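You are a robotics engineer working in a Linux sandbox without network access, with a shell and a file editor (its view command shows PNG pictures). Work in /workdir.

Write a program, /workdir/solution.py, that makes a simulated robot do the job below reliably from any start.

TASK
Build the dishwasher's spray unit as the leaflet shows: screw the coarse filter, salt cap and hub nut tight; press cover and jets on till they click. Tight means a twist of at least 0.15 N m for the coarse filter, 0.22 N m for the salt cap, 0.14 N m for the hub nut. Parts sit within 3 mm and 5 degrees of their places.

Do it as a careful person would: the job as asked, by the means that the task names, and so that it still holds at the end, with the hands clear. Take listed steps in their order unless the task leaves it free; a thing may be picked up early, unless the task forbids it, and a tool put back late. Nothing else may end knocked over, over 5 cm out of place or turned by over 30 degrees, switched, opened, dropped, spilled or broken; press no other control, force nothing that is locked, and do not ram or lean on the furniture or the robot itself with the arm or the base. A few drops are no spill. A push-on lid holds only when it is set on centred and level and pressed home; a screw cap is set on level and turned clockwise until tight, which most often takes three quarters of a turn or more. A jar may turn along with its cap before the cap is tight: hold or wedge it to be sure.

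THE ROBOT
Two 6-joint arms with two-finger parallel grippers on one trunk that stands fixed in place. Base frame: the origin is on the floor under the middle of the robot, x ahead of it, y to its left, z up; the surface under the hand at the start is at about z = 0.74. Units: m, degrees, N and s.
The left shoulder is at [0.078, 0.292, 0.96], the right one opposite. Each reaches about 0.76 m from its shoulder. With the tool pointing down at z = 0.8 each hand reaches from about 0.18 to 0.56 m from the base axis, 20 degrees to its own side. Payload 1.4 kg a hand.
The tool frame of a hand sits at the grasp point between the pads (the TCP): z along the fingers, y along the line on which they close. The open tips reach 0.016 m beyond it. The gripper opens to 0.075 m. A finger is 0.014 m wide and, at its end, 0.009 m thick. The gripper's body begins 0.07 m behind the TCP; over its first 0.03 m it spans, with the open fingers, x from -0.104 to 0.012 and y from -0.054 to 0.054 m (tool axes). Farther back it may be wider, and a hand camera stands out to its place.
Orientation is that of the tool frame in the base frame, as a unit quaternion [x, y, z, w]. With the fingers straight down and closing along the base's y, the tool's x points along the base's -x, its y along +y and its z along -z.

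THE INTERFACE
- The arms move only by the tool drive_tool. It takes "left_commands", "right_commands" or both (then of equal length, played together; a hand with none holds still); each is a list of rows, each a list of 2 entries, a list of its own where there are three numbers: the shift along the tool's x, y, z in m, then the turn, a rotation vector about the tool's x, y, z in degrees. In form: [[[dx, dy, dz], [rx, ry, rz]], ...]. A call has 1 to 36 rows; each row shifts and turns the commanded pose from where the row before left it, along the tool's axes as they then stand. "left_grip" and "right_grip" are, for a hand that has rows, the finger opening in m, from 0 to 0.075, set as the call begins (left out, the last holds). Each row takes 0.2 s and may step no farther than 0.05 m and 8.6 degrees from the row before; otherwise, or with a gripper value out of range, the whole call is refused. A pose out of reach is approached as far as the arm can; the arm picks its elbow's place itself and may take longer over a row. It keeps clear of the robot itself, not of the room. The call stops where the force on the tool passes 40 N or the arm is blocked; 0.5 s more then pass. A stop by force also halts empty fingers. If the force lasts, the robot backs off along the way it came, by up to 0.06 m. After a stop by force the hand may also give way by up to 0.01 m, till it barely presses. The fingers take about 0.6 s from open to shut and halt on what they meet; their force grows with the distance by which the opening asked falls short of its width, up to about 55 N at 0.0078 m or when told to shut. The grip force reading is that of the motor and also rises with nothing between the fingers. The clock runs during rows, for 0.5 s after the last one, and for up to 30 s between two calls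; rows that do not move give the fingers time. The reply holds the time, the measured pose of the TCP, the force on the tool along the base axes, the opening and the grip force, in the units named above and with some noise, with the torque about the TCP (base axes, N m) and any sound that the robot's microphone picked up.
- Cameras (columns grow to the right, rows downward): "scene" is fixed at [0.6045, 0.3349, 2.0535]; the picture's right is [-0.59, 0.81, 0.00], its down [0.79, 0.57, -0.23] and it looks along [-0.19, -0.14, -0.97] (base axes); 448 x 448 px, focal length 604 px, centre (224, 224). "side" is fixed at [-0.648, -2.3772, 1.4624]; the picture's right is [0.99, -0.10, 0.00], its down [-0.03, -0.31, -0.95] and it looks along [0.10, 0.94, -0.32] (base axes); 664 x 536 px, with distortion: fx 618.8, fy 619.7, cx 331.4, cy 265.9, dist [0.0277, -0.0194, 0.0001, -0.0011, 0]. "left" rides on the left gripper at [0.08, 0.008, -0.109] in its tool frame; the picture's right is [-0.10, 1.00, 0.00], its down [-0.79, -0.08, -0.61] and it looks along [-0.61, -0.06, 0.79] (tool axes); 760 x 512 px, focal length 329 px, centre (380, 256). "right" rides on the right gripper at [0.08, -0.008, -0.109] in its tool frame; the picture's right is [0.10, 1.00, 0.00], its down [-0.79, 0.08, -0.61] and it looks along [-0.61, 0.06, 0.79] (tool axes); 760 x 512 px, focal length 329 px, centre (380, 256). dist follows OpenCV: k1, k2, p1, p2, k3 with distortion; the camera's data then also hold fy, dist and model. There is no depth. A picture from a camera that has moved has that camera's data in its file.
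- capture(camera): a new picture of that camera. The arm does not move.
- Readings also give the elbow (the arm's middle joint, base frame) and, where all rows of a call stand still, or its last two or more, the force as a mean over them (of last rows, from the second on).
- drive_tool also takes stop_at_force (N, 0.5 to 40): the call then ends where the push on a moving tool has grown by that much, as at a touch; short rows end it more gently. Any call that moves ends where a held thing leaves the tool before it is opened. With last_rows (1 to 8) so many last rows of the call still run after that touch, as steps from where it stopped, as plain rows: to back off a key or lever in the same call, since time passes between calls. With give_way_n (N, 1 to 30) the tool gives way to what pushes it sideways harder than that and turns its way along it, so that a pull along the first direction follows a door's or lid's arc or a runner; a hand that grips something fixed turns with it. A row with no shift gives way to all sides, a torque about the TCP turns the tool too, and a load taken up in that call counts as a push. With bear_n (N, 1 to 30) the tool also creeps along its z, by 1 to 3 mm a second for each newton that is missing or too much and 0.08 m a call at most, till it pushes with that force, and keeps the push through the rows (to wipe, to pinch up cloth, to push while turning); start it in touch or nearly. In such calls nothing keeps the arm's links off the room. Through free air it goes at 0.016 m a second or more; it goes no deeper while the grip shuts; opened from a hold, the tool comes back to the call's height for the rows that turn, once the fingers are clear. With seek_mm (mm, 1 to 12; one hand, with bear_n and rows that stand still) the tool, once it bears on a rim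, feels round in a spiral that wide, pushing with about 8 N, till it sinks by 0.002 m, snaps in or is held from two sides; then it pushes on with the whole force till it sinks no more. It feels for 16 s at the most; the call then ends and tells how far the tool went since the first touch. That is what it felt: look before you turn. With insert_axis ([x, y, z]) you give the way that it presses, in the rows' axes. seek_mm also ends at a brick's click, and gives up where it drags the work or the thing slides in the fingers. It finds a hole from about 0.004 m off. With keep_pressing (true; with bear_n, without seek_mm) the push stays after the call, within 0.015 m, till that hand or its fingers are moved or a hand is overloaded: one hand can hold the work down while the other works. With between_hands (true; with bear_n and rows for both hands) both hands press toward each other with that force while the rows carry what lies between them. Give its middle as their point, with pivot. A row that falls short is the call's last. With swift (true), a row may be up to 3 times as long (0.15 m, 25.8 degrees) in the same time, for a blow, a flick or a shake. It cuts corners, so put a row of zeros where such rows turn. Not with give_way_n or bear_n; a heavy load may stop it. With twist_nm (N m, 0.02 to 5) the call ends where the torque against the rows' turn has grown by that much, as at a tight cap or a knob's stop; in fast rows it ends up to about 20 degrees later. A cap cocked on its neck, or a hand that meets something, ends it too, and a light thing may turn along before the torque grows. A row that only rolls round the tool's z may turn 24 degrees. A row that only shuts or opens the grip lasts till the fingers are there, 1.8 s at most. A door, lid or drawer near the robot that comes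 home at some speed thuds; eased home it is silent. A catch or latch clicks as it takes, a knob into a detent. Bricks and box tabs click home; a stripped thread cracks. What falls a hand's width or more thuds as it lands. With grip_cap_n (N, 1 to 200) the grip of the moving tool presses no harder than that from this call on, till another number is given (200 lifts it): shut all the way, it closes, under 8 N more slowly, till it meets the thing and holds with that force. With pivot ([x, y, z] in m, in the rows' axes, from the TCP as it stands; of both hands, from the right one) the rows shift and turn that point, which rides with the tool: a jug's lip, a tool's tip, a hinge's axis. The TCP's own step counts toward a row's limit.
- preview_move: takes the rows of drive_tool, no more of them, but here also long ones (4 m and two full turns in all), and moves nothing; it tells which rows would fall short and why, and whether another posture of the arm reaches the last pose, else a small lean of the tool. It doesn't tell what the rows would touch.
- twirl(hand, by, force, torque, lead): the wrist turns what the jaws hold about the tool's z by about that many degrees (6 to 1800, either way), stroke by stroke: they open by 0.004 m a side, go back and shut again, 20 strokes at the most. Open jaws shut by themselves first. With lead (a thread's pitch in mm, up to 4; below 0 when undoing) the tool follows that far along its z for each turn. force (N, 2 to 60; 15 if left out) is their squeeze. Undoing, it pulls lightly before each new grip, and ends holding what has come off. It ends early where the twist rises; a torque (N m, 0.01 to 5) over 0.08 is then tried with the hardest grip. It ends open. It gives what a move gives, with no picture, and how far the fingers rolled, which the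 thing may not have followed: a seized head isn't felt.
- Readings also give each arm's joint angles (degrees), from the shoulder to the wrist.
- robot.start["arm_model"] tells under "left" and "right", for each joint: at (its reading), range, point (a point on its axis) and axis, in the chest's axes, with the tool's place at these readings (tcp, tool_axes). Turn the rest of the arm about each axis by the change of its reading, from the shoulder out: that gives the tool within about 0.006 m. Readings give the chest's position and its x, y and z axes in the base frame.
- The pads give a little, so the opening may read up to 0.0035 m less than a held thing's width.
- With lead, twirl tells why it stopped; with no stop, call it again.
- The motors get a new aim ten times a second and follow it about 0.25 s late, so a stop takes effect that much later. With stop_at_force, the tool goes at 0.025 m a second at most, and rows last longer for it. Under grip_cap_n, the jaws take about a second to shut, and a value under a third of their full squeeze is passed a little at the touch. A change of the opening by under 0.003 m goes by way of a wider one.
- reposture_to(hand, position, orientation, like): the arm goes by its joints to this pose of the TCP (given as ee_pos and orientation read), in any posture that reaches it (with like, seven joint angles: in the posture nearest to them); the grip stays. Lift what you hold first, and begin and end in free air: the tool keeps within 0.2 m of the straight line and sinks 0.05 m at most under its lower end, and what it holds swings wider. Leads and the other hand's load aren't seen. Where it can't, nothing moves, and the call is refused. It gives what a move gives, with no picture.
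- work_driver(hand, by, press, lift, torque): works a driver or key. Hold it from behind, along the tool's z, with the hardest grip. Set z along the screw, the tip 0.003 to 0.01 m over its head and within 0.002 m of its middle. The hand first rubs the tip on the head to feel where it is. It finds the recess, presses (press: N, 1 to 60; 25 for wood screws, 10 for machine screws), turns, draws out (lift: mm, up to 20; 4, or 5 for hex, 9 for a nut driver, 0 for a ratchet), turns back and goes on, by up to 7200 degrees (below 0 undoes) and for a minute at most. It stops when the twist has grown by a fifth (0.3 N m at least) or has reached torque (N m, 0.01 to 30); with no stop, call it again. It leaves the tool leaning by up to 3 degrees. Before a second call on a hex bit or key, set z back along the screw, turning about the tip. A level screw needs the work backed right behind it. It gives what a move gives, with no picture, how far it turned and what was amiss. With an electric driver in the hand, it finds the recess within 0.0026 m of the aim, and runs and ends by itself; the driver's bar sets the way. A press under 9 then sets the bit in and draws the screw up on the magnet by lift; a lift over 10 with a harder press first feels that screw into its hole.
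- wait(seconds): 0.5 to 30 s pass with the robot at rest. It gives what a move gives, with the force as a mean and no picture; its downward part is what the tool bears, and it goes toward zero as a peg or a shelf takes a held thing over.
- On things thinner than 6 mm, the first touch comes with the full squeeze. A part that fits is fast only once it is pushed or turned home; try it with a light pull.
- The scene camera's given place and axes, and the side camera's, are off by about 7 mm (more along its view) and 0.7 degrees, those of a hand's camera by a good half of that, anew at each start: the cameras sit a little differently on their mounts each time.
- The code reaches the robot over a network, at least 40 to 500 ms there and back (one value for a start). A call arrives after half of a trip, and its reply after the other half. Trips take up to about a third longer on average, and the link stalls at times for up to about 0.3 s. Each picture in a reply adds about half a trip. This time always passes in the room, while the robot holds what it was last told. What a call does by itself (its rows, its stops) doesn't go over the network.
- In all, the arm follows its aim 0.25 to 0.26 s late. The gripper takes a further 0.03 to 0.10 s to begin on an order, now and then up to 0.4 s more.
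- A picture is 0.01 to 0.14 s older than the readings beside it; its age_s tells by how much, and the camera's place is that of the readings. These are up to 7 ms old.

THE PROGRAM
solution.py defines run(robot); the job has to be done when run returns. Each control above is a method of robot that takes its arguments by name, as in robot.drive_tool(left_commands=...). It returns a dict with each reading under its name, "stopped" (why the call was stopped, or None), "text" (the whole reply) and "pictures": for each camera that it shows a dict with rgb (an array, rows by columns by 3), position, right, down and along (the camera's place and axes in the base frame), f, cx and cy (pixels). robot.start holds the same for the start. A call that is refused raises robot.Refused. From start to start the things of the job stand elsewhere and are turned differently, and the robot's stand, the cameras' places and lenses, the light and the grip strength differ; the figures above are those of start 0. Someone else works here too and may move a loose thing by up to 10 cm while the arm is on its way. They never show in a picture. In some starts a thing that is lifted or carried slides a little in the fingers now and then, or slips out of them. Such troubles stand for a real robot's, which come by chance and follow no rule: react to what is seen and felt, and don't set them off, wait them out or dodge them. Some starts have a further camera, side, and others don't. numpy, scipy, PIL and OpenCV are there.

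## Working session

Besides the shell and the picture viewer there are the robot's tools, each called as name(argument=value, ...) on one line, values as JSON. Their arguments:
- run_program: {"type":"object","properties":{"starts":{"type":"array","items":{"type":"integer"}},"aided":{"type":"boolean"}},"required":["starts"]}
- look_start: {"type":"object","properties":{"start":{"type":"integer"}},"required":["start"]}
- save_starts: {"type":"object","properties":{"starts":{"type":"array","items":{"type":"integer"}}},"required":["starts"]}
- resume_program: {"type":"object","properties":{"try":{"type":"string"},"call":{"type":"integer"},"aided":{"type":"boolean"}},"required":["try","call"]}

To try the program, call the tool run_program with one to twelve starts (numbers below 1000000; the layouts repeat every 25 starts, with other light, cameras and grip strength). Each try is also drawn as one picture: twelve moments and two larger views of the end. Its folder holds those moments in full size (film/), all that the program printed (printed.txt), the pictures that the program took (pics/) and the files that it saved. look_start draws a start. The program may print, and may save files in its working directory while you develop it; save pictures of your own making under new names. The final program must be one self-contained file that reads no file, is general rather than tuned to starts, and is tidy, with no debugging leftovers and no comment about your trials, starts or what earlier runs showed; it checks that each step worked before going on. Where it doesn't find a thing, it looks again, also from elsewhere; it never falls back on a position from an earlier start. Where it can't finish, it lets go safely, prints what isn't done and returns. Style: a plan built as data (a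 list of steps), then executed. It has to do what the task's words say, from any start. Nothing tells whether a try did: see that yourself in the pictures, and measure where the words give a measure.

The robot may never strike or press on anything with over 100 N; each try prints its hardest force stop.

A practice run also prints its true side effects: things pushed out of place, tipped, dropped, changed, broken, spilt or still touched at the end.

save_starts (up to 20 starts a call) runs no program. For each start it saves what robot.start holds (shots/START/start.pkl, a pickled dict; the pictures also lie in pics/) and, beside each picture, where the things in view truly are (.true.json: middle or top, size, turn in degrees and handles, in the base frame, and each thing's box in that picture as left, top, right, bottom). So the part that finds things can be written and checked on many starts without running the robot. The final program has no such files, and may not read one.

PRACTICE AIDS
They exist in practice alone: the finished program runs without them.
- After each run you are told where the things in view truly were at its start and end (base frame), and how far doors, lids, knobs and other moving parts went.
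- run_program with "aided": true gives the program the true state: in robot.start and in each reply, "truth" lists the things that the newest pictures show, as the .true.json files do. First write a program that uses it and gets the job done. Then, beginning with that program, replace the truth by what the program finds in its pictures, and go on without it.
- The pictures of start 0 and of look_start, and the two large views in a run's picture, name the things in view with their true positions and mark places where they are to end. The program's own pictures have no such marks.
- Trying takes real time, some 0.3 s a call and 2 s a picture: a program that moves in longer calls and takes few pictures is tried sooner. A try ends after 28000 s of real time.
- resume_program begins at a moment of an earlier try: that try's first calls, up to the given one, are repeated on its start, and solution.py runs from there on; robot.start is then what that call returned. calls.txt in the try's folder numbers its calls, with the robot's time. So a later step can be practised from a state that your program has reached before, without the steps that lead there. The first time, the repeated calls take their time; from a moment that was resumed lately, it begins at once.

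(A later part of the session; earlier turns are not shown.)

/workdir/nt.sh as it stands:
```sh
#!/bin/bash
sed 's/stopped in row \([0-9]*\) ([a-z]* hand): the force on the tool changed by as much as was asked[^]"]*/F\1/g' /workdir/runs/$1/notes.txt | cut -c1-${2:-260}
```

```bash
cd /workdir; ls; wc -l src/*.py; ./nt.sh 025_start7 | cut -c1-260 | tail -120
```

```text
__pycache__
an1.py
an10.py
an11.py
an12.py
an13.py
an14.py
an2.py
an3.py
an4.py
an5.py
an6.py
an7.py
an8.py
an9.py
ba0.py
ba1.py
base.py
cal0.py
dev.py
exp1.py
exp10.py
exp2.py
exp3.py
exp4.py
exp5.py
exp6.py
exp7.py
exp8.py
exp9.py
grip0.py
grip1.py
hgt.py
kin.py
mk.sh
mont.py
nt.sh
old
ov.py
pics
runs
shape_old.py
shots
solution.py
src
start0
stat1.py
stat2.py
stiff0.py
t_arm.py
t_tub.py
tmp
truth.py
  263 src/arm.py
   50 src/devhooks.py
   81 src/geom.py
  123 src/job.py
   72 src/models.py
  224 src/mount.py
  126 src/parts.py
  131 src/planner.py
  104 src/shape.py
  150 src/skills.py
  255 src/vision.py
   76 src/world.py
 1655 total
[432 798s] look left tub 0.92 83 [-0.1 -0.6  0.1 -0.  -0.1 -0.1]
[432 798s] base 0.92 83 [-0.2 -0.5  0.1 -0.  -0.1 -0.1]
[432 798s] mounted 0.62 107 [0.1 0.4 2.2 0.7 1.1 0.2] []
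[432 798s] checkpoint 9
[432 798s] ===== hub nut False 5.7 right [ -96.9 -285.1    0.    -0.    -0.    20. ] [ -40. -200.    0.    0.    0.  -60.]
[436 810s] look right tub 0.00 0 [0. 0. 0. 0. 0. 0.]
[436 810s] located hub nut [ 0.7  5.3 -0.  -0.  -0.   0. ]
[442 818s] down None [ 0.2  0.1 -0.  -0.1 -0.1  0.1]
[443 820s] shut 0.032 30.5
[444 822s] lifted 0.032 [0. 0. 0.] []
[448 831s] look right tub 0.00 0 [0. 0. 0. 0. 0. 0.]
[448 831s] in hand 0.79 27 [-0.3 -0.1  0.2 -0.  -0.  -0. ]
[450 834s] aside ["F7"] [-1.8 -1.5  0.3 -0.2  0.3 -0. ]
[453 838s] ===== hub nut True 2.5 left [ -41.8 -201.5    0.    -0.    -0.  -160. ] [  0.   0. 125.   0.   0. -20.]
[462 866s] look left tub 1.00 17 [-0.4 -1.  -0.1 -0.1  0.  -0. ]
[462 866s] located hub nut [-0.8 -1.8 -0.  -0.  -0.   0. ]
[473 878s] down None [ 0.6  1.2 -1.9  0.   0.   0.1]
[474 879s] shut 0.0318 30.6
[475 881s] lifted 0.0318 [0. 0. 0.] []
[479 892s] look left tub 0.97 56 [ 1.2  0.5  0.   0.  -0.   0.2]
[479 892s] in hand 1.00 33 [ 0.1 -0.   0.3  0.   0.1  0. ]
[479 892s] base 0.97 57 [ 1.2  0.5  0.1 -0.  -0.   0.2]
[489 901s] presented [-1.4  0.5 10.3 -0.1  0.2 -0. ]
[490 902s] lowered 8 ["F6"] [-1.  -0.1  9.2 -0.1 -0.1 -0. ] [-0.5, 0.3, -0.1]
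[491 904s] lowered 12 ["F7"] [-1.2 -0.1  9.  -0.2 -0.3 -0. ] [-1.0, 1.1, -0.8]
[492 922s] sought ['the left tool went since the first touch: [0.0, 0.0, -0.0006]'] [-0.1 -0.3  6.2  0.2  0.7 -0.6] [-1.5, -1.2, 10.4]
[494 925s] lowered 12 ["F7"] [-1.3 -0.   8.1  0.6  1.2 -0.4] [0.0, -1.2, 1.6]
[495 942s] sought ['the left tool went since the first touch: [0.0, -0.0001, -0.001]'] [-2.3 -3.9  5.5  0.9  0.9 -0.4] [2.9, 2.4, 10.5]
[497 945s] lowered 12 ["F7"] [-2.2 -1.8  7.5  1.   1.  -0.5] [0.5, 1.0, -0.2]
[497 945s] checkpoint to screw
[498 985s] twirled ['fingers rolled: 113.0', 'strokes: 5', 'stopped: the arm has no room for the strokes'] [  -1.6    0.4    2.4    0.7    1.  -126. ] [0.6, -1.0, -0.8] 0.032 [  38.21   26.72   92.98   56.27   88.2  -104.27]
[503 990s] look left tub 0.70 52 [-2.6  1.5  0.3  0.1 -0.2  0.1]
[503 990s] base 0.71 52 [-2.4  1.4  0.4  0.1 -0.1  0.1]
[503 990s] mounted 1.00 66 [ 1.1 -0.6  5.7  0.5  0.1  0. ] []
[503 990s] checkpoint 10
[503 990s] ===== orange jet False 5.3 right [ 144.8 -218.6    0.    -0.     0.   130. ] [ -40. -200.    0.    0.    0.  -60.]
[509 1012s] look right tub 0.00 0 [0. 0. 0. 0. 0. 0.]
[509 1012s] located orange jet [ 0.2  0.1 -0.   0.  -0.   0. ]
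[512 1017s] down None [-0.1 -0.3 -0.2 -0.1 -0.  -0.1]
[513 1019s] shut 0.015 32.9
[514 1021s] lifted 0.015 [0. 0. 0.] []
[521 1042s] look right tub 0.00 0 [0. 0. 0. 0. 0. 0.]
[521 1042s] in hand 1.00 26 [ 0.2 -0.1  0.3 -0.  -0.2 -0. ]
[523 1045s] aside ["F6"] [-1.   0.1 -0.7 -0.   0.4  0.1]
[526 1049s] ===== orange jet True 2.2 left [ -41.  -199.9    0.    -0.    -0.  -159.9] [  0.3 130.  121.    0.    0.  -20.1]
[532 1074s] look left tub 1.00 19 [-0.7 -1.4 -0.4 -0.1  0.  -0.1]
[532 1074s] located orange jet [-2.  -1.4 -0.  -0.   0.   0. ]
[540 1085s] down None [-0.2 -0.4 -0.6  0.1  0.1 -0.1]
[541 1086s] shut 0.0147 32.2
[542 1088s] lifted 0.0147 [0. 0. 0.] []
[548 1101s] look left tub 0.98 50 [ 0.7  0.1 -0.5  0.  -0.1  0.1]
[548 1101s] in hand 0.92 23 [-0.4 -0.   0.   0.  -0.   0. ]
[548 1101s] base 0.78 104 [ 0.8  0.7 -0.3 -0.1 -0.   0.4]
[549 1102s] presented [-0.5  0.2  7.   0.1  0.4 -0. ]
[550 1105s] lowered 8 ["F9"] [-1.3 -0.2 -5.1  0.   0.7 -0. ] [-3.7, -0.1, 0.3]
[551 1108s] pressed 15 ["F9"] [-2.6 -0.4 -5.4 -0.1  0.7 -0.1] [-4.2, 1.3, -0.4]
[552 1111s] pressed 20 ["F14"] [-5.3  0.2 -3.7 -0.1  0.7 -0.1] [-2.6, 0.5, 0.5]
[553 1115s] pressed 25 ["F17"] [-6.6  0.4 -5.7  0.1  1.2 -0. ] [-1.8, 0.5, 2.5]
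[554 1120s] pressed 30 ["F25"] [-8.5  0.1 -5.7 -0.4  1.   0. ] [0.1, -0.1, 2.3]
[554 1120s] FAILURE it does not click
[558 1129s] look left tub 0.00 0 [0. 0. 0. 0. 0. 0.]
[558 1129s] in hand 1.00 25 [-0.3 -0.1  0.4 -0.  -0.2 -0. ]
[560 1132s] aside ["F6"] [-0.9  1.  -1.3  0.1  0.2 -0. ]
[564 1138s] ===== orange jet True 1.8 left [-40.9 221.    0.    0.    0.   -0. ] [  0.3 130.  121.    0.    0.  -20.1]
[567 1141s] look left tub 0.00 0 [0. 0. 0. 0. 0. 0.]
[567 1141s] located orange jet [-0.2 -1.1 -0.   0.  -0.   0. ]
[574 1150s] down None [-0.2  0.3 -1.2  0.   0.2  0.1]
[575 1151s] shut 0.015 32.3
[576 1154s] lifted 0.015 [0. 0. 0.] []
[580 1160s] look left tub 0.96 50 [-0.6 -1.  -0.2  0.3 -0.4  0.1]
[580 1160s] in hand 1.00 27 [ 0.4 -0.   0.6 -0.  -0.4  0. ]
[580 1160s] base 0.21 27 [1.8 0.6 0.7 0.  0.  0.4]
[590 1168s] presented [-0.  -0.1  6.4  0.1  0.2 -0.2]
[592 1172s] lowered 8 [] [ 1.7 -1.3 -6.7 -0.  -0.3 -0.2] [-0.9, 1.0, 0.5]
[593 1174s] pressed 15 ["F9"] [ 0.1 -0.2 -7.2 -0.1 -0.4 -0.2] [0.2, 0.2, 1.0]
[594 1177s] pressed 20 ["F14"] [-1.3  0.3 -7.2 -0.5 -0.3 -0.2] [-0.4, 0.0, 0.5]
[595 1182s] pressed 25 ["F18"] [-6.3  0.5 -7.7 -0.6  0.7  0. ] [-2.2, 0.8, 2.2]
[596 1187s] pressed 30 ["F24"] [-6.9  0.6 -7.7 -1.   0.6 -0.3] [0.5, 0.9, 2.1]
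[596 1187s] FAILURE it does not click
[601 1197s] look left tub 0.00 0 [0. 0. 0. 0. 0. 0.]
[601 1197s] in hand 1.00 27 [-0.4 -0.1  0.5 -0.  -0.3 -0. ]
[603 1200s] aside ["F6"] [-0.1  0.9 -1.   0.1  0.1 -0.3]
[607 1206s] ===== orange jet True 1.8 left [-40.1 220.9   0.    0.    0.   -0.3] [  0.3 130.  121.    0.    0.  -20.1]
[611 1210s] look left tub 0.00 0 [0. 0. 0. 0. 0. 0.]
[611 1210s] located orange jet [ 0.2 -0.5 -0.   0.  -0.   0. ]
[618 1219s] down None [-0.   0.  -0.3  0.  -0.   0. ]
[619 1220s] shut 0.0149 31.8
[620 1222s] lifted 0.0149 [0. 0. 0.] []
[623 1227s] look left tub 0.92 55 [-1.  -1.1 -0.4  0.1 -0.  -0.2]
[623 1227s] in hand 1.00 29 [ 0.9  0.   0.8 -0.  -0.5 -0. ]
[623 1227s] base 0.29 40 [-2.1  1.3  0.  -0.  -0.  -0.5]
[633 1236s] presented [-1.2  0.6  5.7  0.1  0.3  0. ]
[634 1238s] lowered 8 [] [  0.5  -0.6 -14.7   0.1   0.1  -0.1] [-0.6, 0.1, 0.9]
[636 1243s] pressed 15 [] [  0.4  -0.7 -27.4  -0.   -0.6  -0.1] [-0.7, 0.2, 0.6]
[637 1246s] pressed 20 ["F13"] [ -3.3   0.8 -26.7   0.2   0.   -0. ] [-2.1, 1.2, 0.8]
[638 1250s] pressed 25 ["F18"] [ -6.3   0.9 -27.3   0.6   0.8  -0. ] [-2.9, 0.5, 0.2]
[639 1255s] pressed 30 ["F23"] [ -6.6   1.3 -30.2   0.3   0.8   0.1] [-5.0, 1.7, 2.6]
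[639 1255s] FAILURE it does not click
[645 1265s] look left tub 0.00 0 [0. 0. 0. 0. 0. 0.]
[645 1265s] in hand 0.96 25 [-2.1 -0.3 -0.  -0.  -0.1  0. ]
[647 1268s] aside ["F6"] [-2.  -1.4 -2.4 -0.1  0.6 -0.2]
[651 1274s] ===== orange jet True 1.8 left [-42.  218.6   0.    0.    0.   -0.2] [  0.3 130.  121.    0.    0.  -20.1]
[655 1278s] look left tub 0.00 0 [0. 0. 0. 0. 0. 0.]
[655 1278s] located orange jet [-0.4  0.2 -0.  -0.  -0.   0. ]
[663 1288s] down None [ 0.1  0.5  0.5 -0.1 -0.   0. ]
[664 1289s] shut 0.0146 32.5
[665 1292s] lifted 0.0146 [0. 0. 0.] []
[669 1297s] look left tub 0.92 48 [-0.5 -1.2 -0.3  0.2 -0.2 -0.1]
[669 1297s] in hand 1.00 27 [-0.  -0.1  0.4 -0.  -0.2  0. ]
[669 1297s] base 0.33 44 [-1.4  0.1 -0.8  0.  -0.  -1.2]
[679 1306s] presented [-1.2  0.4  4.4  0.3  0.3 -0. ]
[680 1308s] lowered 8 [] [  1.7  -0.7 -11.6  -0.2  -0.4   0. ] [0.0, -0.2, 0.6]
[682 1312s] pressed 15 [] [  1.8  -1.9 -26.9  -0.1  -0.6  -0.1] [2.9, -0.9, 3.0]
[683 1315s] pressed 20 ["F12"] [ -2.7   0.  -26.8  -0.1  -0.1  -0. ] [-0.9, 0.2, 0.1]
[684 1319s] pressed 25 ["F18"] [ -5.3   0.5 -30.9   0.1   0.8  -0. ] [-5.5, 0.9, 0.0]
[686 1325s] pressed 30 [] [ -8.3   1.  -29.8   0.1   1.2  -0.1] [-1.1, 0.3, -1.2]
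[686 1325s] FAILURE it does not click
[691 1334s] look left tub 0.00 0 [0. 0. 0. 0. 0. 0.]
[691 1334s] in hand 1.00 27 [-0.9 -0.2  0.6 -0.  -0.4  0. ]
[693 1338s] aside ["F7"] [-0.9 -1.  -0.9 -0.1  0.2 -0.2]
```

```bash
cd /workdir; cat src/geom.py src/shape.py src/models.py src/parts.py
```

```text
import re
from dataclasses import dataclass, replace
from functools import cached_property, lru_cache
from itertools import product

import cv2
import numpy as np
from scipy.optimize import least_squares
from scipy.spatial.transform import Rotation

# ---------------------------------------------------------------- poses (4 x 4 matrices)

X, Y, Z = np.eye(3)


def unit(v):
    return v / (np.linalg.norm(v, axis=-1, keepdims=True) + 1e-12)


def dot(a, b):
    return np.sum(a * b, -1)


def rot(vector):
    """The rotation matrices of rotation vectors in radians."""
    return Rotation.from_rotvec(np.array(vector, float).reshape(-1, 3)).as_matrix().reshape(np.shape(vector) + (3,))


def turn(axis, degrees):
    return rot(axis * np.radians(degrees)[..., None])


def rotvec(matrix):
    return Rotation.from_matrix(matrix).as_rotvec()


def turned(rotation, vector):
    return (rotation @ np.asarray(vector, float)[..., None])[..., 0]


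def angle_about(axis, a, b):
    """The degrees by which a has to turn about the axis to point like b."""
    return np.degrees(np.arctan2(dot(axis, np.cross(a, b)), dot(a, b) - dot(a, axis) * dot(b, axis)))


def pose(position=(0, 0, 0), rotation=np.eye(3)):
    T = np.zeros(np.broadcast_shapes(np.shape(position)[:-1], rotation.shape[:-2]) + (4, 4))
    T[..., :3, :3], T[..., :3, 3], T[..., 3, 3] = rotation, position, 1
    return T


def inverse(T):
    back = np.swapaxes(T[..., :3, :3], -1, -2)
    return pose(-turned(back, T[..., :3, 3]), back)


def apply(T, points):
    """The points as a pose carries them; for many poses, all of the points for each."""
    return np.asarray(points) @ np.swapaxes(T[..., :3, :3], -1, -2) + (T[:3, 3] if T.ndim == 2 else T[:, None, :3, 3])


def nudged(T, step):
    """T shifted by step[:3] and turned about its own origin by step[3:], along the outer axes."""
    return pose(T[..., :3, 3] + step[..., :3], rot(step[..., 3:]) @ T[..., :3, :3])


def difference(A, B):
    """The step that nudges B into A."""
    return np.concatenate([A[..., :3, 3] - B[..., :3, 3], rotvec(A[..., :3, :3] @ np.swapaxes(B[..., :3, :3], -1, -2))], -1)


def shifted(T, shift):
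    return pose(T[..., :3, 3] + shift, T[..., :3, :3])


def heading(T):
    return np.degrees(np.arctan2(T[1, 0], T[0, 0]))


def wrap(degrees, period=360.0):
    return (degrees + period / 2) % period - period / 2


# ---------------------------------------------------------------- shapes of things

# A cue weighs lightness, red against green and yellow against blue so that a thing stands out from its ground.
ANY, LIGHT, DARK, GREY = (0, 0, 0), (1, 0, 0), (-1, 0, 0), (0, -0.5, -2)


class Shape:
    """A thing as a camera sees it: points along its edges, and solids that hide what lies behind.

    An edge point has a tangent, the normals of its two faces, the radius of its rounding and a cue. It
    counts where it is part of the outline or, if it is a crease, wherever one of its faces is seen.
    """

    def __init__(self, boxes=(), tubes=()):
        self.edges = np.zeros((0, 17))
        self.boxes, self.tubes = [np.array(box) for box in boxes], list(tubes)

    @cached_property
    def bounds(self):
        corners = np.vstack(self.boxes + [[(x - r, y - r, low), (x + r, y + r, high)] for x, y, _, r, low, high in self.tubes] + [self.edges[:, :3]])
        return np.array([corners.min(0), corners.max(0)])

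    def edge(self, points, tangent, one, other, bevel=0.0, cue=ANY, crease=False):
        rows = np.zeros((len(points), 17))
        rows[:, 0:3] = points - bevel * (np.asarray(one) + other)
        rows[:, 3:6], rows[:, 6:9], rows[:, 9:12], rows[:, 12:] = tangent, one, other, (bevel, crease, *cue)
        self.edges = np.vstack([self.edges, rows])

    def circle(self, centre, radius, face=1, hole=False, count=48, **look):
        """The upper (face 1) or lower (face -1) rim of an upright cylinder or hole."""
        angles = (np.arange(count) + 0.5) * 2 * np.pi / count
        out = np.c_[np.cos(angles), np.sin(angles), np.zeros(count)]
        self.edge(centre + radius * out, np.cross(Z, out), face * Z, -out if hole else out, **look)

    def line(self, start, end, one, other, count=20, **look):
        start, end = np.array(start), np.array(end)
        self.edge(start + np.linspace(0.06, 0.94, count)[:, None] * (end - start), unit(end - start), one, other, **look)

    def cylinder(self, radius, low, high, xy=(0, 0), bore=0.0, bevel=0.0005, cue=ANY, count=48, foot=True):
        self.circle((*xy, high), radius, count=count, bevel=bevel, cue=cue)
        if foot:
            self.circle((*xy, low), radius, face=-1, count=count, bevel=bevel, cue=cue)
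        heights = np.linspace(low, high, 3 + min(10, int(count * (high - low) / (6 * radius))))[1:-1]
        for side in (1, -1):
            self.edge([(*xy, z) for z in heights], side * Z, np.zeros(3), np.zeros(3), bevel=radius, cue=cue)
        self.tubes.append((*xy, bore, radius, low, high))
        return self

    def block(self, low, high, count=10, **look):
        corners = np.array([low, high])
        for a, b, c in ((0, 1, 2), (1, 2, 0), (2, 0, 1)):
            for i, j in ((0, 0), (0, 1), (1, 0), (1, 1)):
                ends = corners.copy()
                ends[:, b], ends[:, c] = corners[i, b], corners[j, c]
                self.line(*ends, (2 * i - 1) * np.eye(3)[b], (2 * j - 1) * np.eye(3)[c],
                          count=int(count * np.ptp(ends[:, a]) / np.ptp(corners, axis=0).max() + 0.5), **look)
        self.boxes.append(corners)

    def outline(self, eye):
        """The edge points as they lie for an eye there, the way out of the thing at each, and which of them show."""
        core, tangent, one, other = np.hsplit(self.edges[:, :12], 4)
        bevel = self.edges[:, 12:13]
        ray = core - eye
        across = ray - np.sum(ray * tangent, 1, keepdims=True) * tangent
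        out = unit(np.cross(tangent, ray))
        flank = ~one.any(1)
        fronts = (np.sum(one * ray, 1) < 0).astype(int) + (np.sum(other * ray, 1) < 0)
        creased = (fronts == 2) & (self.edges[:, 13] > 0)
        out *= np.where(flank | (np.sum(out * np.where(creased[:, None], other, one + other), 1) > 0), 1, -1)[:, None]
        sine = np.clip(bevel / (np.linalg.norm(across, axis=1, keepdims=True) + 1e-9), 0, 0.99)
        lean = np.where(creased[:, None], unit(one + other), out * np.sqrt(1 - sine ** 2) - unit(across) * sine)
        return core + bevel * lean, out, flank | (fronts == 1) | creased

    def hides(self, eye, points, margin=0.0):
        """Which of the points the thing's solids hide from the eye."""
        ray = points - eye
        ray = np.where(np.abs(ray) < 1e-9, 1e-9, ray)
        hidden = np.zeros(len(points), bool)
        for low, high in self.boxes:
            a, b = (low - margin - eye) / ray, (high + margin - eye) / ray
            hidden |= np.maximum(np.minimum(a, b).max(1), 0) < np.minimum(np.maximum(a, b).min(1), 1)
        for x, y, bore, radius, low, high in self.tubes:
            a, b = (low - margin - eye[2]) / ray[:, 2], (high + margin - eye[2]) / ray[:, 2]
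            enter, leave = np.maximum(np.minimum(a, b), 0), np.minimum(np.maximum(a, b), 1)
            offset, flat = eye[:2] - (x, y), ray[:, :2]
            nearest = np.clip(-(flat @ offset) / np.sum(flat * flat, 1), enter, leave)
            near, first, last = (np.linalg.norm(offset + t[:, None] * flat, axis=1) for t in (nearest, enter, leave))
            hidden |= (enter < leave) & (near < radius + margin) & (np.maximum(first, last) > bore - margin)
        return hidden

    def distance(self, points):
        """How far each point lies outside the thing's solids."""
        nearest = np.full(points.shape[:-1], np.inf)
        for low, high in self.boxes:
            beyond = np.maximum(low - points, points - high)
            nearest = np.minimum(nearest, np.linalg.norm(np.maximum(beyond, 0), axis=-1) + np.minimum(beyond.max(-1), 0))
        for x, y, _, radius, low, high in self.tubes:
            side = np.hypot(points[..., 0] - x, points[..., 1] - y) - radius
            end = np.maximum(low - points[..., 2], points[..., 2] - high)
            outside = np.hypot(np.maximum(side, 0), np.maximum(end, 0))
            nearest = np.minimum(nearest, outside + np.minimum(np.maximum(side, end), 0))
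        return nearest


# The tub's frame stands on the bench under the post, with y toward the sump. Each part's frame is under its middle.
BENCH = 0.74
NECK, SUMP, DRAIN = (0, -0.078), (0, 0.095), (-0.036, 0.040)
BELLY, FLOOR, DECK, RIM, NECK_TOP, SHOULDER, POST_TOP = 0.020, 0.056, 0.075, 0.0815, 0.0935, 0.098, 0.132
PEGS = (0.130, 0.072)


def tub_shape():
    shape, side, near, step, far = Shape(), 0.075, -0.110, -0.050, 0.150
    for s in (1, -1):
        shape.line((s * side, near, DECK), (s * side, step - 0.003, DECK), Z, s * X, 12, cue=DARK)
        shape.line((s * side, step, RIM), (s * side, far, RIM), Z, s * X, 36, cue=DARK, bevel=0.0027)
        shape.line((s * side, near, BELLY), (s * side, near, DECK), -Y, s * X, 6, cue=DARK)
        shape.boxes.append(np.sort([(s * 0.0735, step, BELLY), (s * 0.067, far - 0.0015, RIM - 0.0015)], axis=0))
    shape.line((-side, near, DECK), (side, near, DECK), Z, -Y, 28, cue=DARK)
    shape.line((-side, far, RIM), (side, far, RIM), Z, Y, 28, cue=DARK, bevel=0.0027)
    shape.boxes += [np.array(box) for box in (
        ((-side, near, BELLY), (side, step, DECK)), ((-side, step, BELLY), (side, far, FLOOR)),
        ((-0.0735, step, BELLY), (0.0735, step + 0.008, RIM - 0.0015)),
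        ((-0.0735, far - 0.008, BELLY), (0.0735, far - 0.0015, RIM - 0.0015)))]
    shape.cylinder(0.0201, DECK, NECK_TOP, NECK, bevel=0.0017, cue=LIGHT, foot=False)
    shape.circle((*NECK, NECK_TOP), 0.016, hole=True, crease=True, cue=LIGHT)
    shape.cylinder(0.014, FLOOR, SHOULDER, bevel=0.0015, cue=LIGHT, foot=False, count=32)
    shape.cylinder(0.009, SHOULDER - 0.003, POST_TOP, bevel=0.0007, cue=LIGHT, foot=False, count=32)
    shape.circle((*SUMP, FLOOR), 0.0284, hole=True, crease=True, cue=LIGHT)
    shape.circle((*DRAIN, FLOOR), 0.0095, hole=True, crease=True, cue=LIGHT, count=24)
    return shape


# One finger's outline as its own camera sees it, in the tool's frame with the fingers shut.
FINGER = np.array([(-44.0, 1.65, -28), (-7.8, -0.2, 15), (4.7, 0.1, 16.3), (5.6, 2.6, 16), (5.7, 7.3, -11.3), (6.4, 22.8, -50)]) / 1000


def finger_corners(width, side):
    return (FINGER + (0, width / 2, 0)) * (1, side, 1)


def fingers_shape(width):
    shape = Shape()
    for side in (1, -1):
        corners = finger_corners(width, side)
        for start, end, count in zip(corners, corners[1:], (13, 4, 1, 8, 12)):
            points = start + np.arange(1, count + 1)[:, None] / (count + 2 if count > 12 else count + 1) * (end - start)
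            shape.edge(points, side * unit(end - start), np.zeros(3), np.zeros(3), cue=DARK)
    return shape


def hand_spheres(width):
    """Rows of centre and radius that fill the fingers, the gripper's body, the camera and the wrist."""
    finger = [(x, r, z, r) for z, r, xs in (
        (9.5, 4.5, (-8, -2.5, 2.5)), (2, 4.5, (-14, -6, 2.5)), (-7, 5, (-21, -10, 2)),
        (-17, 6, (-29, -14, 1)), (-29, 8, (-38, -20, -1)), (-44, 11, (-62, -42, -23, -4))) for x in xs]
    finger = np.array(finger) + (0, 500 * width, 0, 0)
    body = [(x, y, -74, 17) for x in np.linspace(-91, -1, 5) for y in np.linspace(-41, 41, 4)]
    behind = [(80, 0, -112, 26), (40, 0, -125, 24), (-44, 0, -135, 64), (-44, 0, -195, 60), (-44, 0, -255, 60)]
    return np.vstack([finger, finger * (1, -1, 1, 1), body, behind]) / 1000


TUB = tub_shape()
# What else stands around the tub: its feet and hose, the wall, the next kit, and the leaflet, which leans away.
FIXTURES = Shape(
    boxes=[((-0.101, -0.102, 0), (0.101, -0.076, 0.007)), ((-0.101, 0.114, 0), (-0.05, 0.141, 0.007)), ((0.05, 0.114, 0), (0.101, 0.141, 0.007)),
           ((0.07, 0.083, 0.022), (0.101, 0.107, 0.048)), ((-0.5, 0.415, 0), (0.6, 0.5, 1)), ((0.008, -0.495, 0), (0.108, -0.425, 0.08)),
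           ((-0.2, -0.9, 0), (0.3, -0.475, 0.08)), ((0.125, -0.5, 0), (0.225, -0.43, 0.02))],
    tubes=[(-0.05, -0.41, 0, 0.021, 0, 0.05)])
LEAFLET = Shape(boxes=[((0, -0.22, -0.05), (0.3, 0.27, 0.33))]), pose((0.280, 0, 0), turn(Y, 34.0))
BENCH_EDGE = Shape(boxes=[((-0.5, -1, -0.1), (-0.125, 1, 0.1))]), pose()
AREA = (-0.19, -0.46), (0.30, 0.40)
# The robot's trunk in its base frame: a slab, a mast and the feet of both arms.
TRUNK = Shape(boxes=[((-0.08, -0.43, 0.795), (0.168, 0.43, 0.865))], tubes=[(x, y, 0, 0.055, 0.86, 1.2) for x, y in ((0, 0), (0.06, 0.3), (0.06, -0.3))])


# ---------------------------------------------------------------- the parts

RED, ORANGE, YELLOW, GREEN, BLUE = (0, 1, 0), (0, 0.5, 0.5), (0, 0, 0.9), (0, -1, 0), (0, -0.3, -0.8)
STEEL = (0.35, -0.4, -1.8)


def knob_shape(radius, height, bevel, cue):
    return Shape().cylinder(radius, 0, height, bevel=bevel, cue=cue)


def ring_shape(radius, bore, height, cue):
    shape = Shape().cylinder(radius, 0, height, bore=bore, cue=cue)
    shape.circle((0, 0, height), bore, hole=True, cue=cue)
    shape.circle((0, 0, 0), bore, hole=True, face=-1, cue=cue)
    return shape


def fine_filter_shape():
    shape = Shape().cylinder(0.028, 0.052, 0.066, bore=0.0243, cue=BLUE, count=64)
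    shape.circle((0, 0, 0.066), 0.0243, hole=True, cue=BLUE)
    shape.circle((0, 0, 0), 0.026, face=-1, cue=BLUE)
    shape.tubes.append((0, 0, 0.024, 0.026, 0, 0.052))
    return shape


def coarse_filter_shape():
    shape = Shape().cylinder(0.028, 0.0405, 0.0454, cue=STEEL, count=64).cylinder(0.0181, 0, 0.041, count=32)
    shape.circle((0, 0, 0.0454), 0.018, hole=True, crease=True, cue=LIGHT, count=32)
    shape.block((-0.0265, -0.006, 0.0454), (0.0265, 0.006, 0.056), count=16, bevel=0.0015)
    return shape


PLATE_HOLES, PLATE_HANDLE = ((-0.045, 0.0295), (0.050, 0.0152)), np.array([(-0.006, -0.043, 0.003), (0.030, -0.031, 0.019)])


def plate_shape():
    shape = Shape()
    shape.block((-0.093, -0.068, 0), (0.093, 0.068, 0.003), count=40, cue=GREY)
    shape.boxes.clear()
    for x, radius in PLATE_HOLES:
        shape.circle((x, 0, 0.0035), radius, hole=True, crease=True, cue=STEEL)
    shape.block(*PLATE_HANDLE, count=10, bevel=0.001)
    shape.boxes.append(np.array([(-0.093, -0.068, 0), (0.093, 0.068, 0.002)]))
    return shape


BLADE = ((0.022, 0.052, 0.140, 0.150), (0.016, 0.020, 0.0115, 0.006))
BLADE_TOP = 0.014


def spray_arm_shape():
    shape = Shape().cylinder(0.023, 0, 0.018, bore=0.0096, bevel=0.002, cue=STEEL)
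    shape.circle((0, 0, 0.018), 0.0096, hole=True, crease=True, cue=LIGHT, count=32)
    for end in (1, -1):
        for peg in PEGS:
            shape.cylinder(0.0039, BLADE_TOP, 0.018, (end * peg, 0), bevel=0.0003, cue=DARK, count=12)
        for side in (1, -1):
            corners = np.c_[np.transpose(BLADE) * (end, side), [BLADE_TOP] * 4]
            for a, b, count in zip(corners, corners[1:], (5, 18)):
                out = unit(np.cross(b - a, Z)) * -end * side
                shape.line(a, b, Z, out, count, bevel=0.002, cue=STEEL)
        shape.line((end * 0.150, -0.004, BLADE_TOP), (end * 0.150, 0.004, BLADE_TOP), Z, end * X, 3, bevel=0.002, cue=STEEL)
    shape.boxes += [np.array([(-x, -y, 0.002), (x, y, BLADE_TOP - 0.001)]) for x, y in ((0.149, 0.010), (0.105, 0.014), (0.075, 0.017))]
    return shape


REST_TOP = 0.014


def rest_shape():
    shape = Shape()
    shape.block((-0.062, -0.032, 0), (0.062, 0.032, 0.004), count=24, cue=STEEL)
    shape.boxes.append(np.array([(-0.059, -0.009, 0), (0.059, 0.009, REST_TOP)]))
    return shape


@dataclass(frozen=True)
class Grip:
    """The fingers close on this width, over a point of the part and with their tips at a height above its foot."""
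    width: float
    height: float
    yaws: tuple = ()  # of the tool against the part; none if any will do
    xy: tuple = (0, 0)


@dataclass(frozen=True)
class Kind:
    name: str
    shape: Shape
    paint: tuple      # red against green, yellow against blue, and the tolerance, as shares of the brightness
    face: float       # the height of what is seen from above
    grips: tuple      # the first one mounts the part; the others only fetch it
    period: int = 0   # the turn after which the part looks the same; 0 if it is round

    @cached_property
    def radius(self):
        return np.hypot(*self.shape.outline(100 * Z)[0][:, :2].T).max()

    @cached_property
    def spheres(self):
        """Rows of centre and radius that roughly fill the part."""
        step = min(0.008, self.radius / 2)
        across = np.arange(-int(self.radius / step), int(self.radius / step) + 1)[::1 if self.radius < 0.02 else 2] * step
        grid = np.stack(np.meshgrid(across, across, np.arange(step, 0.07, 2 * step)), -1).reshape(-1, 3)
        grid = grid[self.shape.distance(grid) < step * 0.9]
        return np.c_[grid, np.full(len(grid), step)]


WHITE_PAINT, STEEL_PAINT, ORANGE_PAINT, BLUE_PAINT = (-0.004, -0.009, 0.07), (-0.012, -0.026, 0.036), (0.22, 0.24, 0.1), (-0.10, -0.26, 0.1)
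ACROSS = (0, 180)
KINDS = {kind.name: kind for kind in (
    Kind("mesh plate", plate_shape(), STEEL_PAINT, 0.003, (Grip(0.012, 0.005, ACROSS, (0.010, -0.037)),), 360),
    Kind("spray arm", spray_arm_shape(), STEEL_PAINT, BLADE_TOP, (Grip(0.046, 0.004, ACROSS),), 180),
    Kind("washer rest", rest_shape(), (-0.038, -0.003, 0.036), 0.004, (), 180),
    Kind("fine filter", fine_filter_shape(), BLUE_PAINT, 0.066, (Grip(0.056, 0.057),)),
    Kind("coarse filter", coarse_filter_shape(), STEEL_PAINT, 0.046, (Grip(0.012, 0.0475, ACROSS), Grip(0.056, 0.034)), 180),
    Kind("salt cap", knob_shape(0.026, 0.020, 0.002, GREEN), (-0.26, 0.03, 0.1), 0.020, (Grip(0.052, 0.005),)),
    Kind("salt seal", ring_shape(0.026, 0.021, 0.005, ORANGE), ORANGE_PAINT, 0.005, (Grip(0.052, 0.0005),)),
    Kind("bearing washer", ring_shape(0.017, 0.010, 0.006, YELLOW), (0.065, 0.28, 0.09), 0.006, (Grip(0.034, 0.0005),)),
    Kind("hub nut", knob_shape(0.0165, 0.018, 0.002, BLUE), BLUE_PAINT, 0.018, (Grip(0.033, 0.004),)),
    Kind("pump cover", knob_shape(0.016, 0.016, 0.0018, ANY), WHITE_PAINT, 0.016, (Grip(0.032, 0.004),)),
    Kind("drain valve", knob_shape(0.009, 0.022, 0.002, RED), (0.37, 0.21, 0.08), 0.022, (Grip(0.018, 0.014),)),
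    Kind("orange jet", knob_shape(0.008, 0.016, 0.0018, ORANGE), ORANGE_PAINT, 0.016, (Grip(0.016, 0.004),)),
    Kind("white jet", knob_shape(0.008, 0.013, 0.0015, ANY), WHITE_PAINT, 0.013, (Grip(0.016, 0.003),)))}
```

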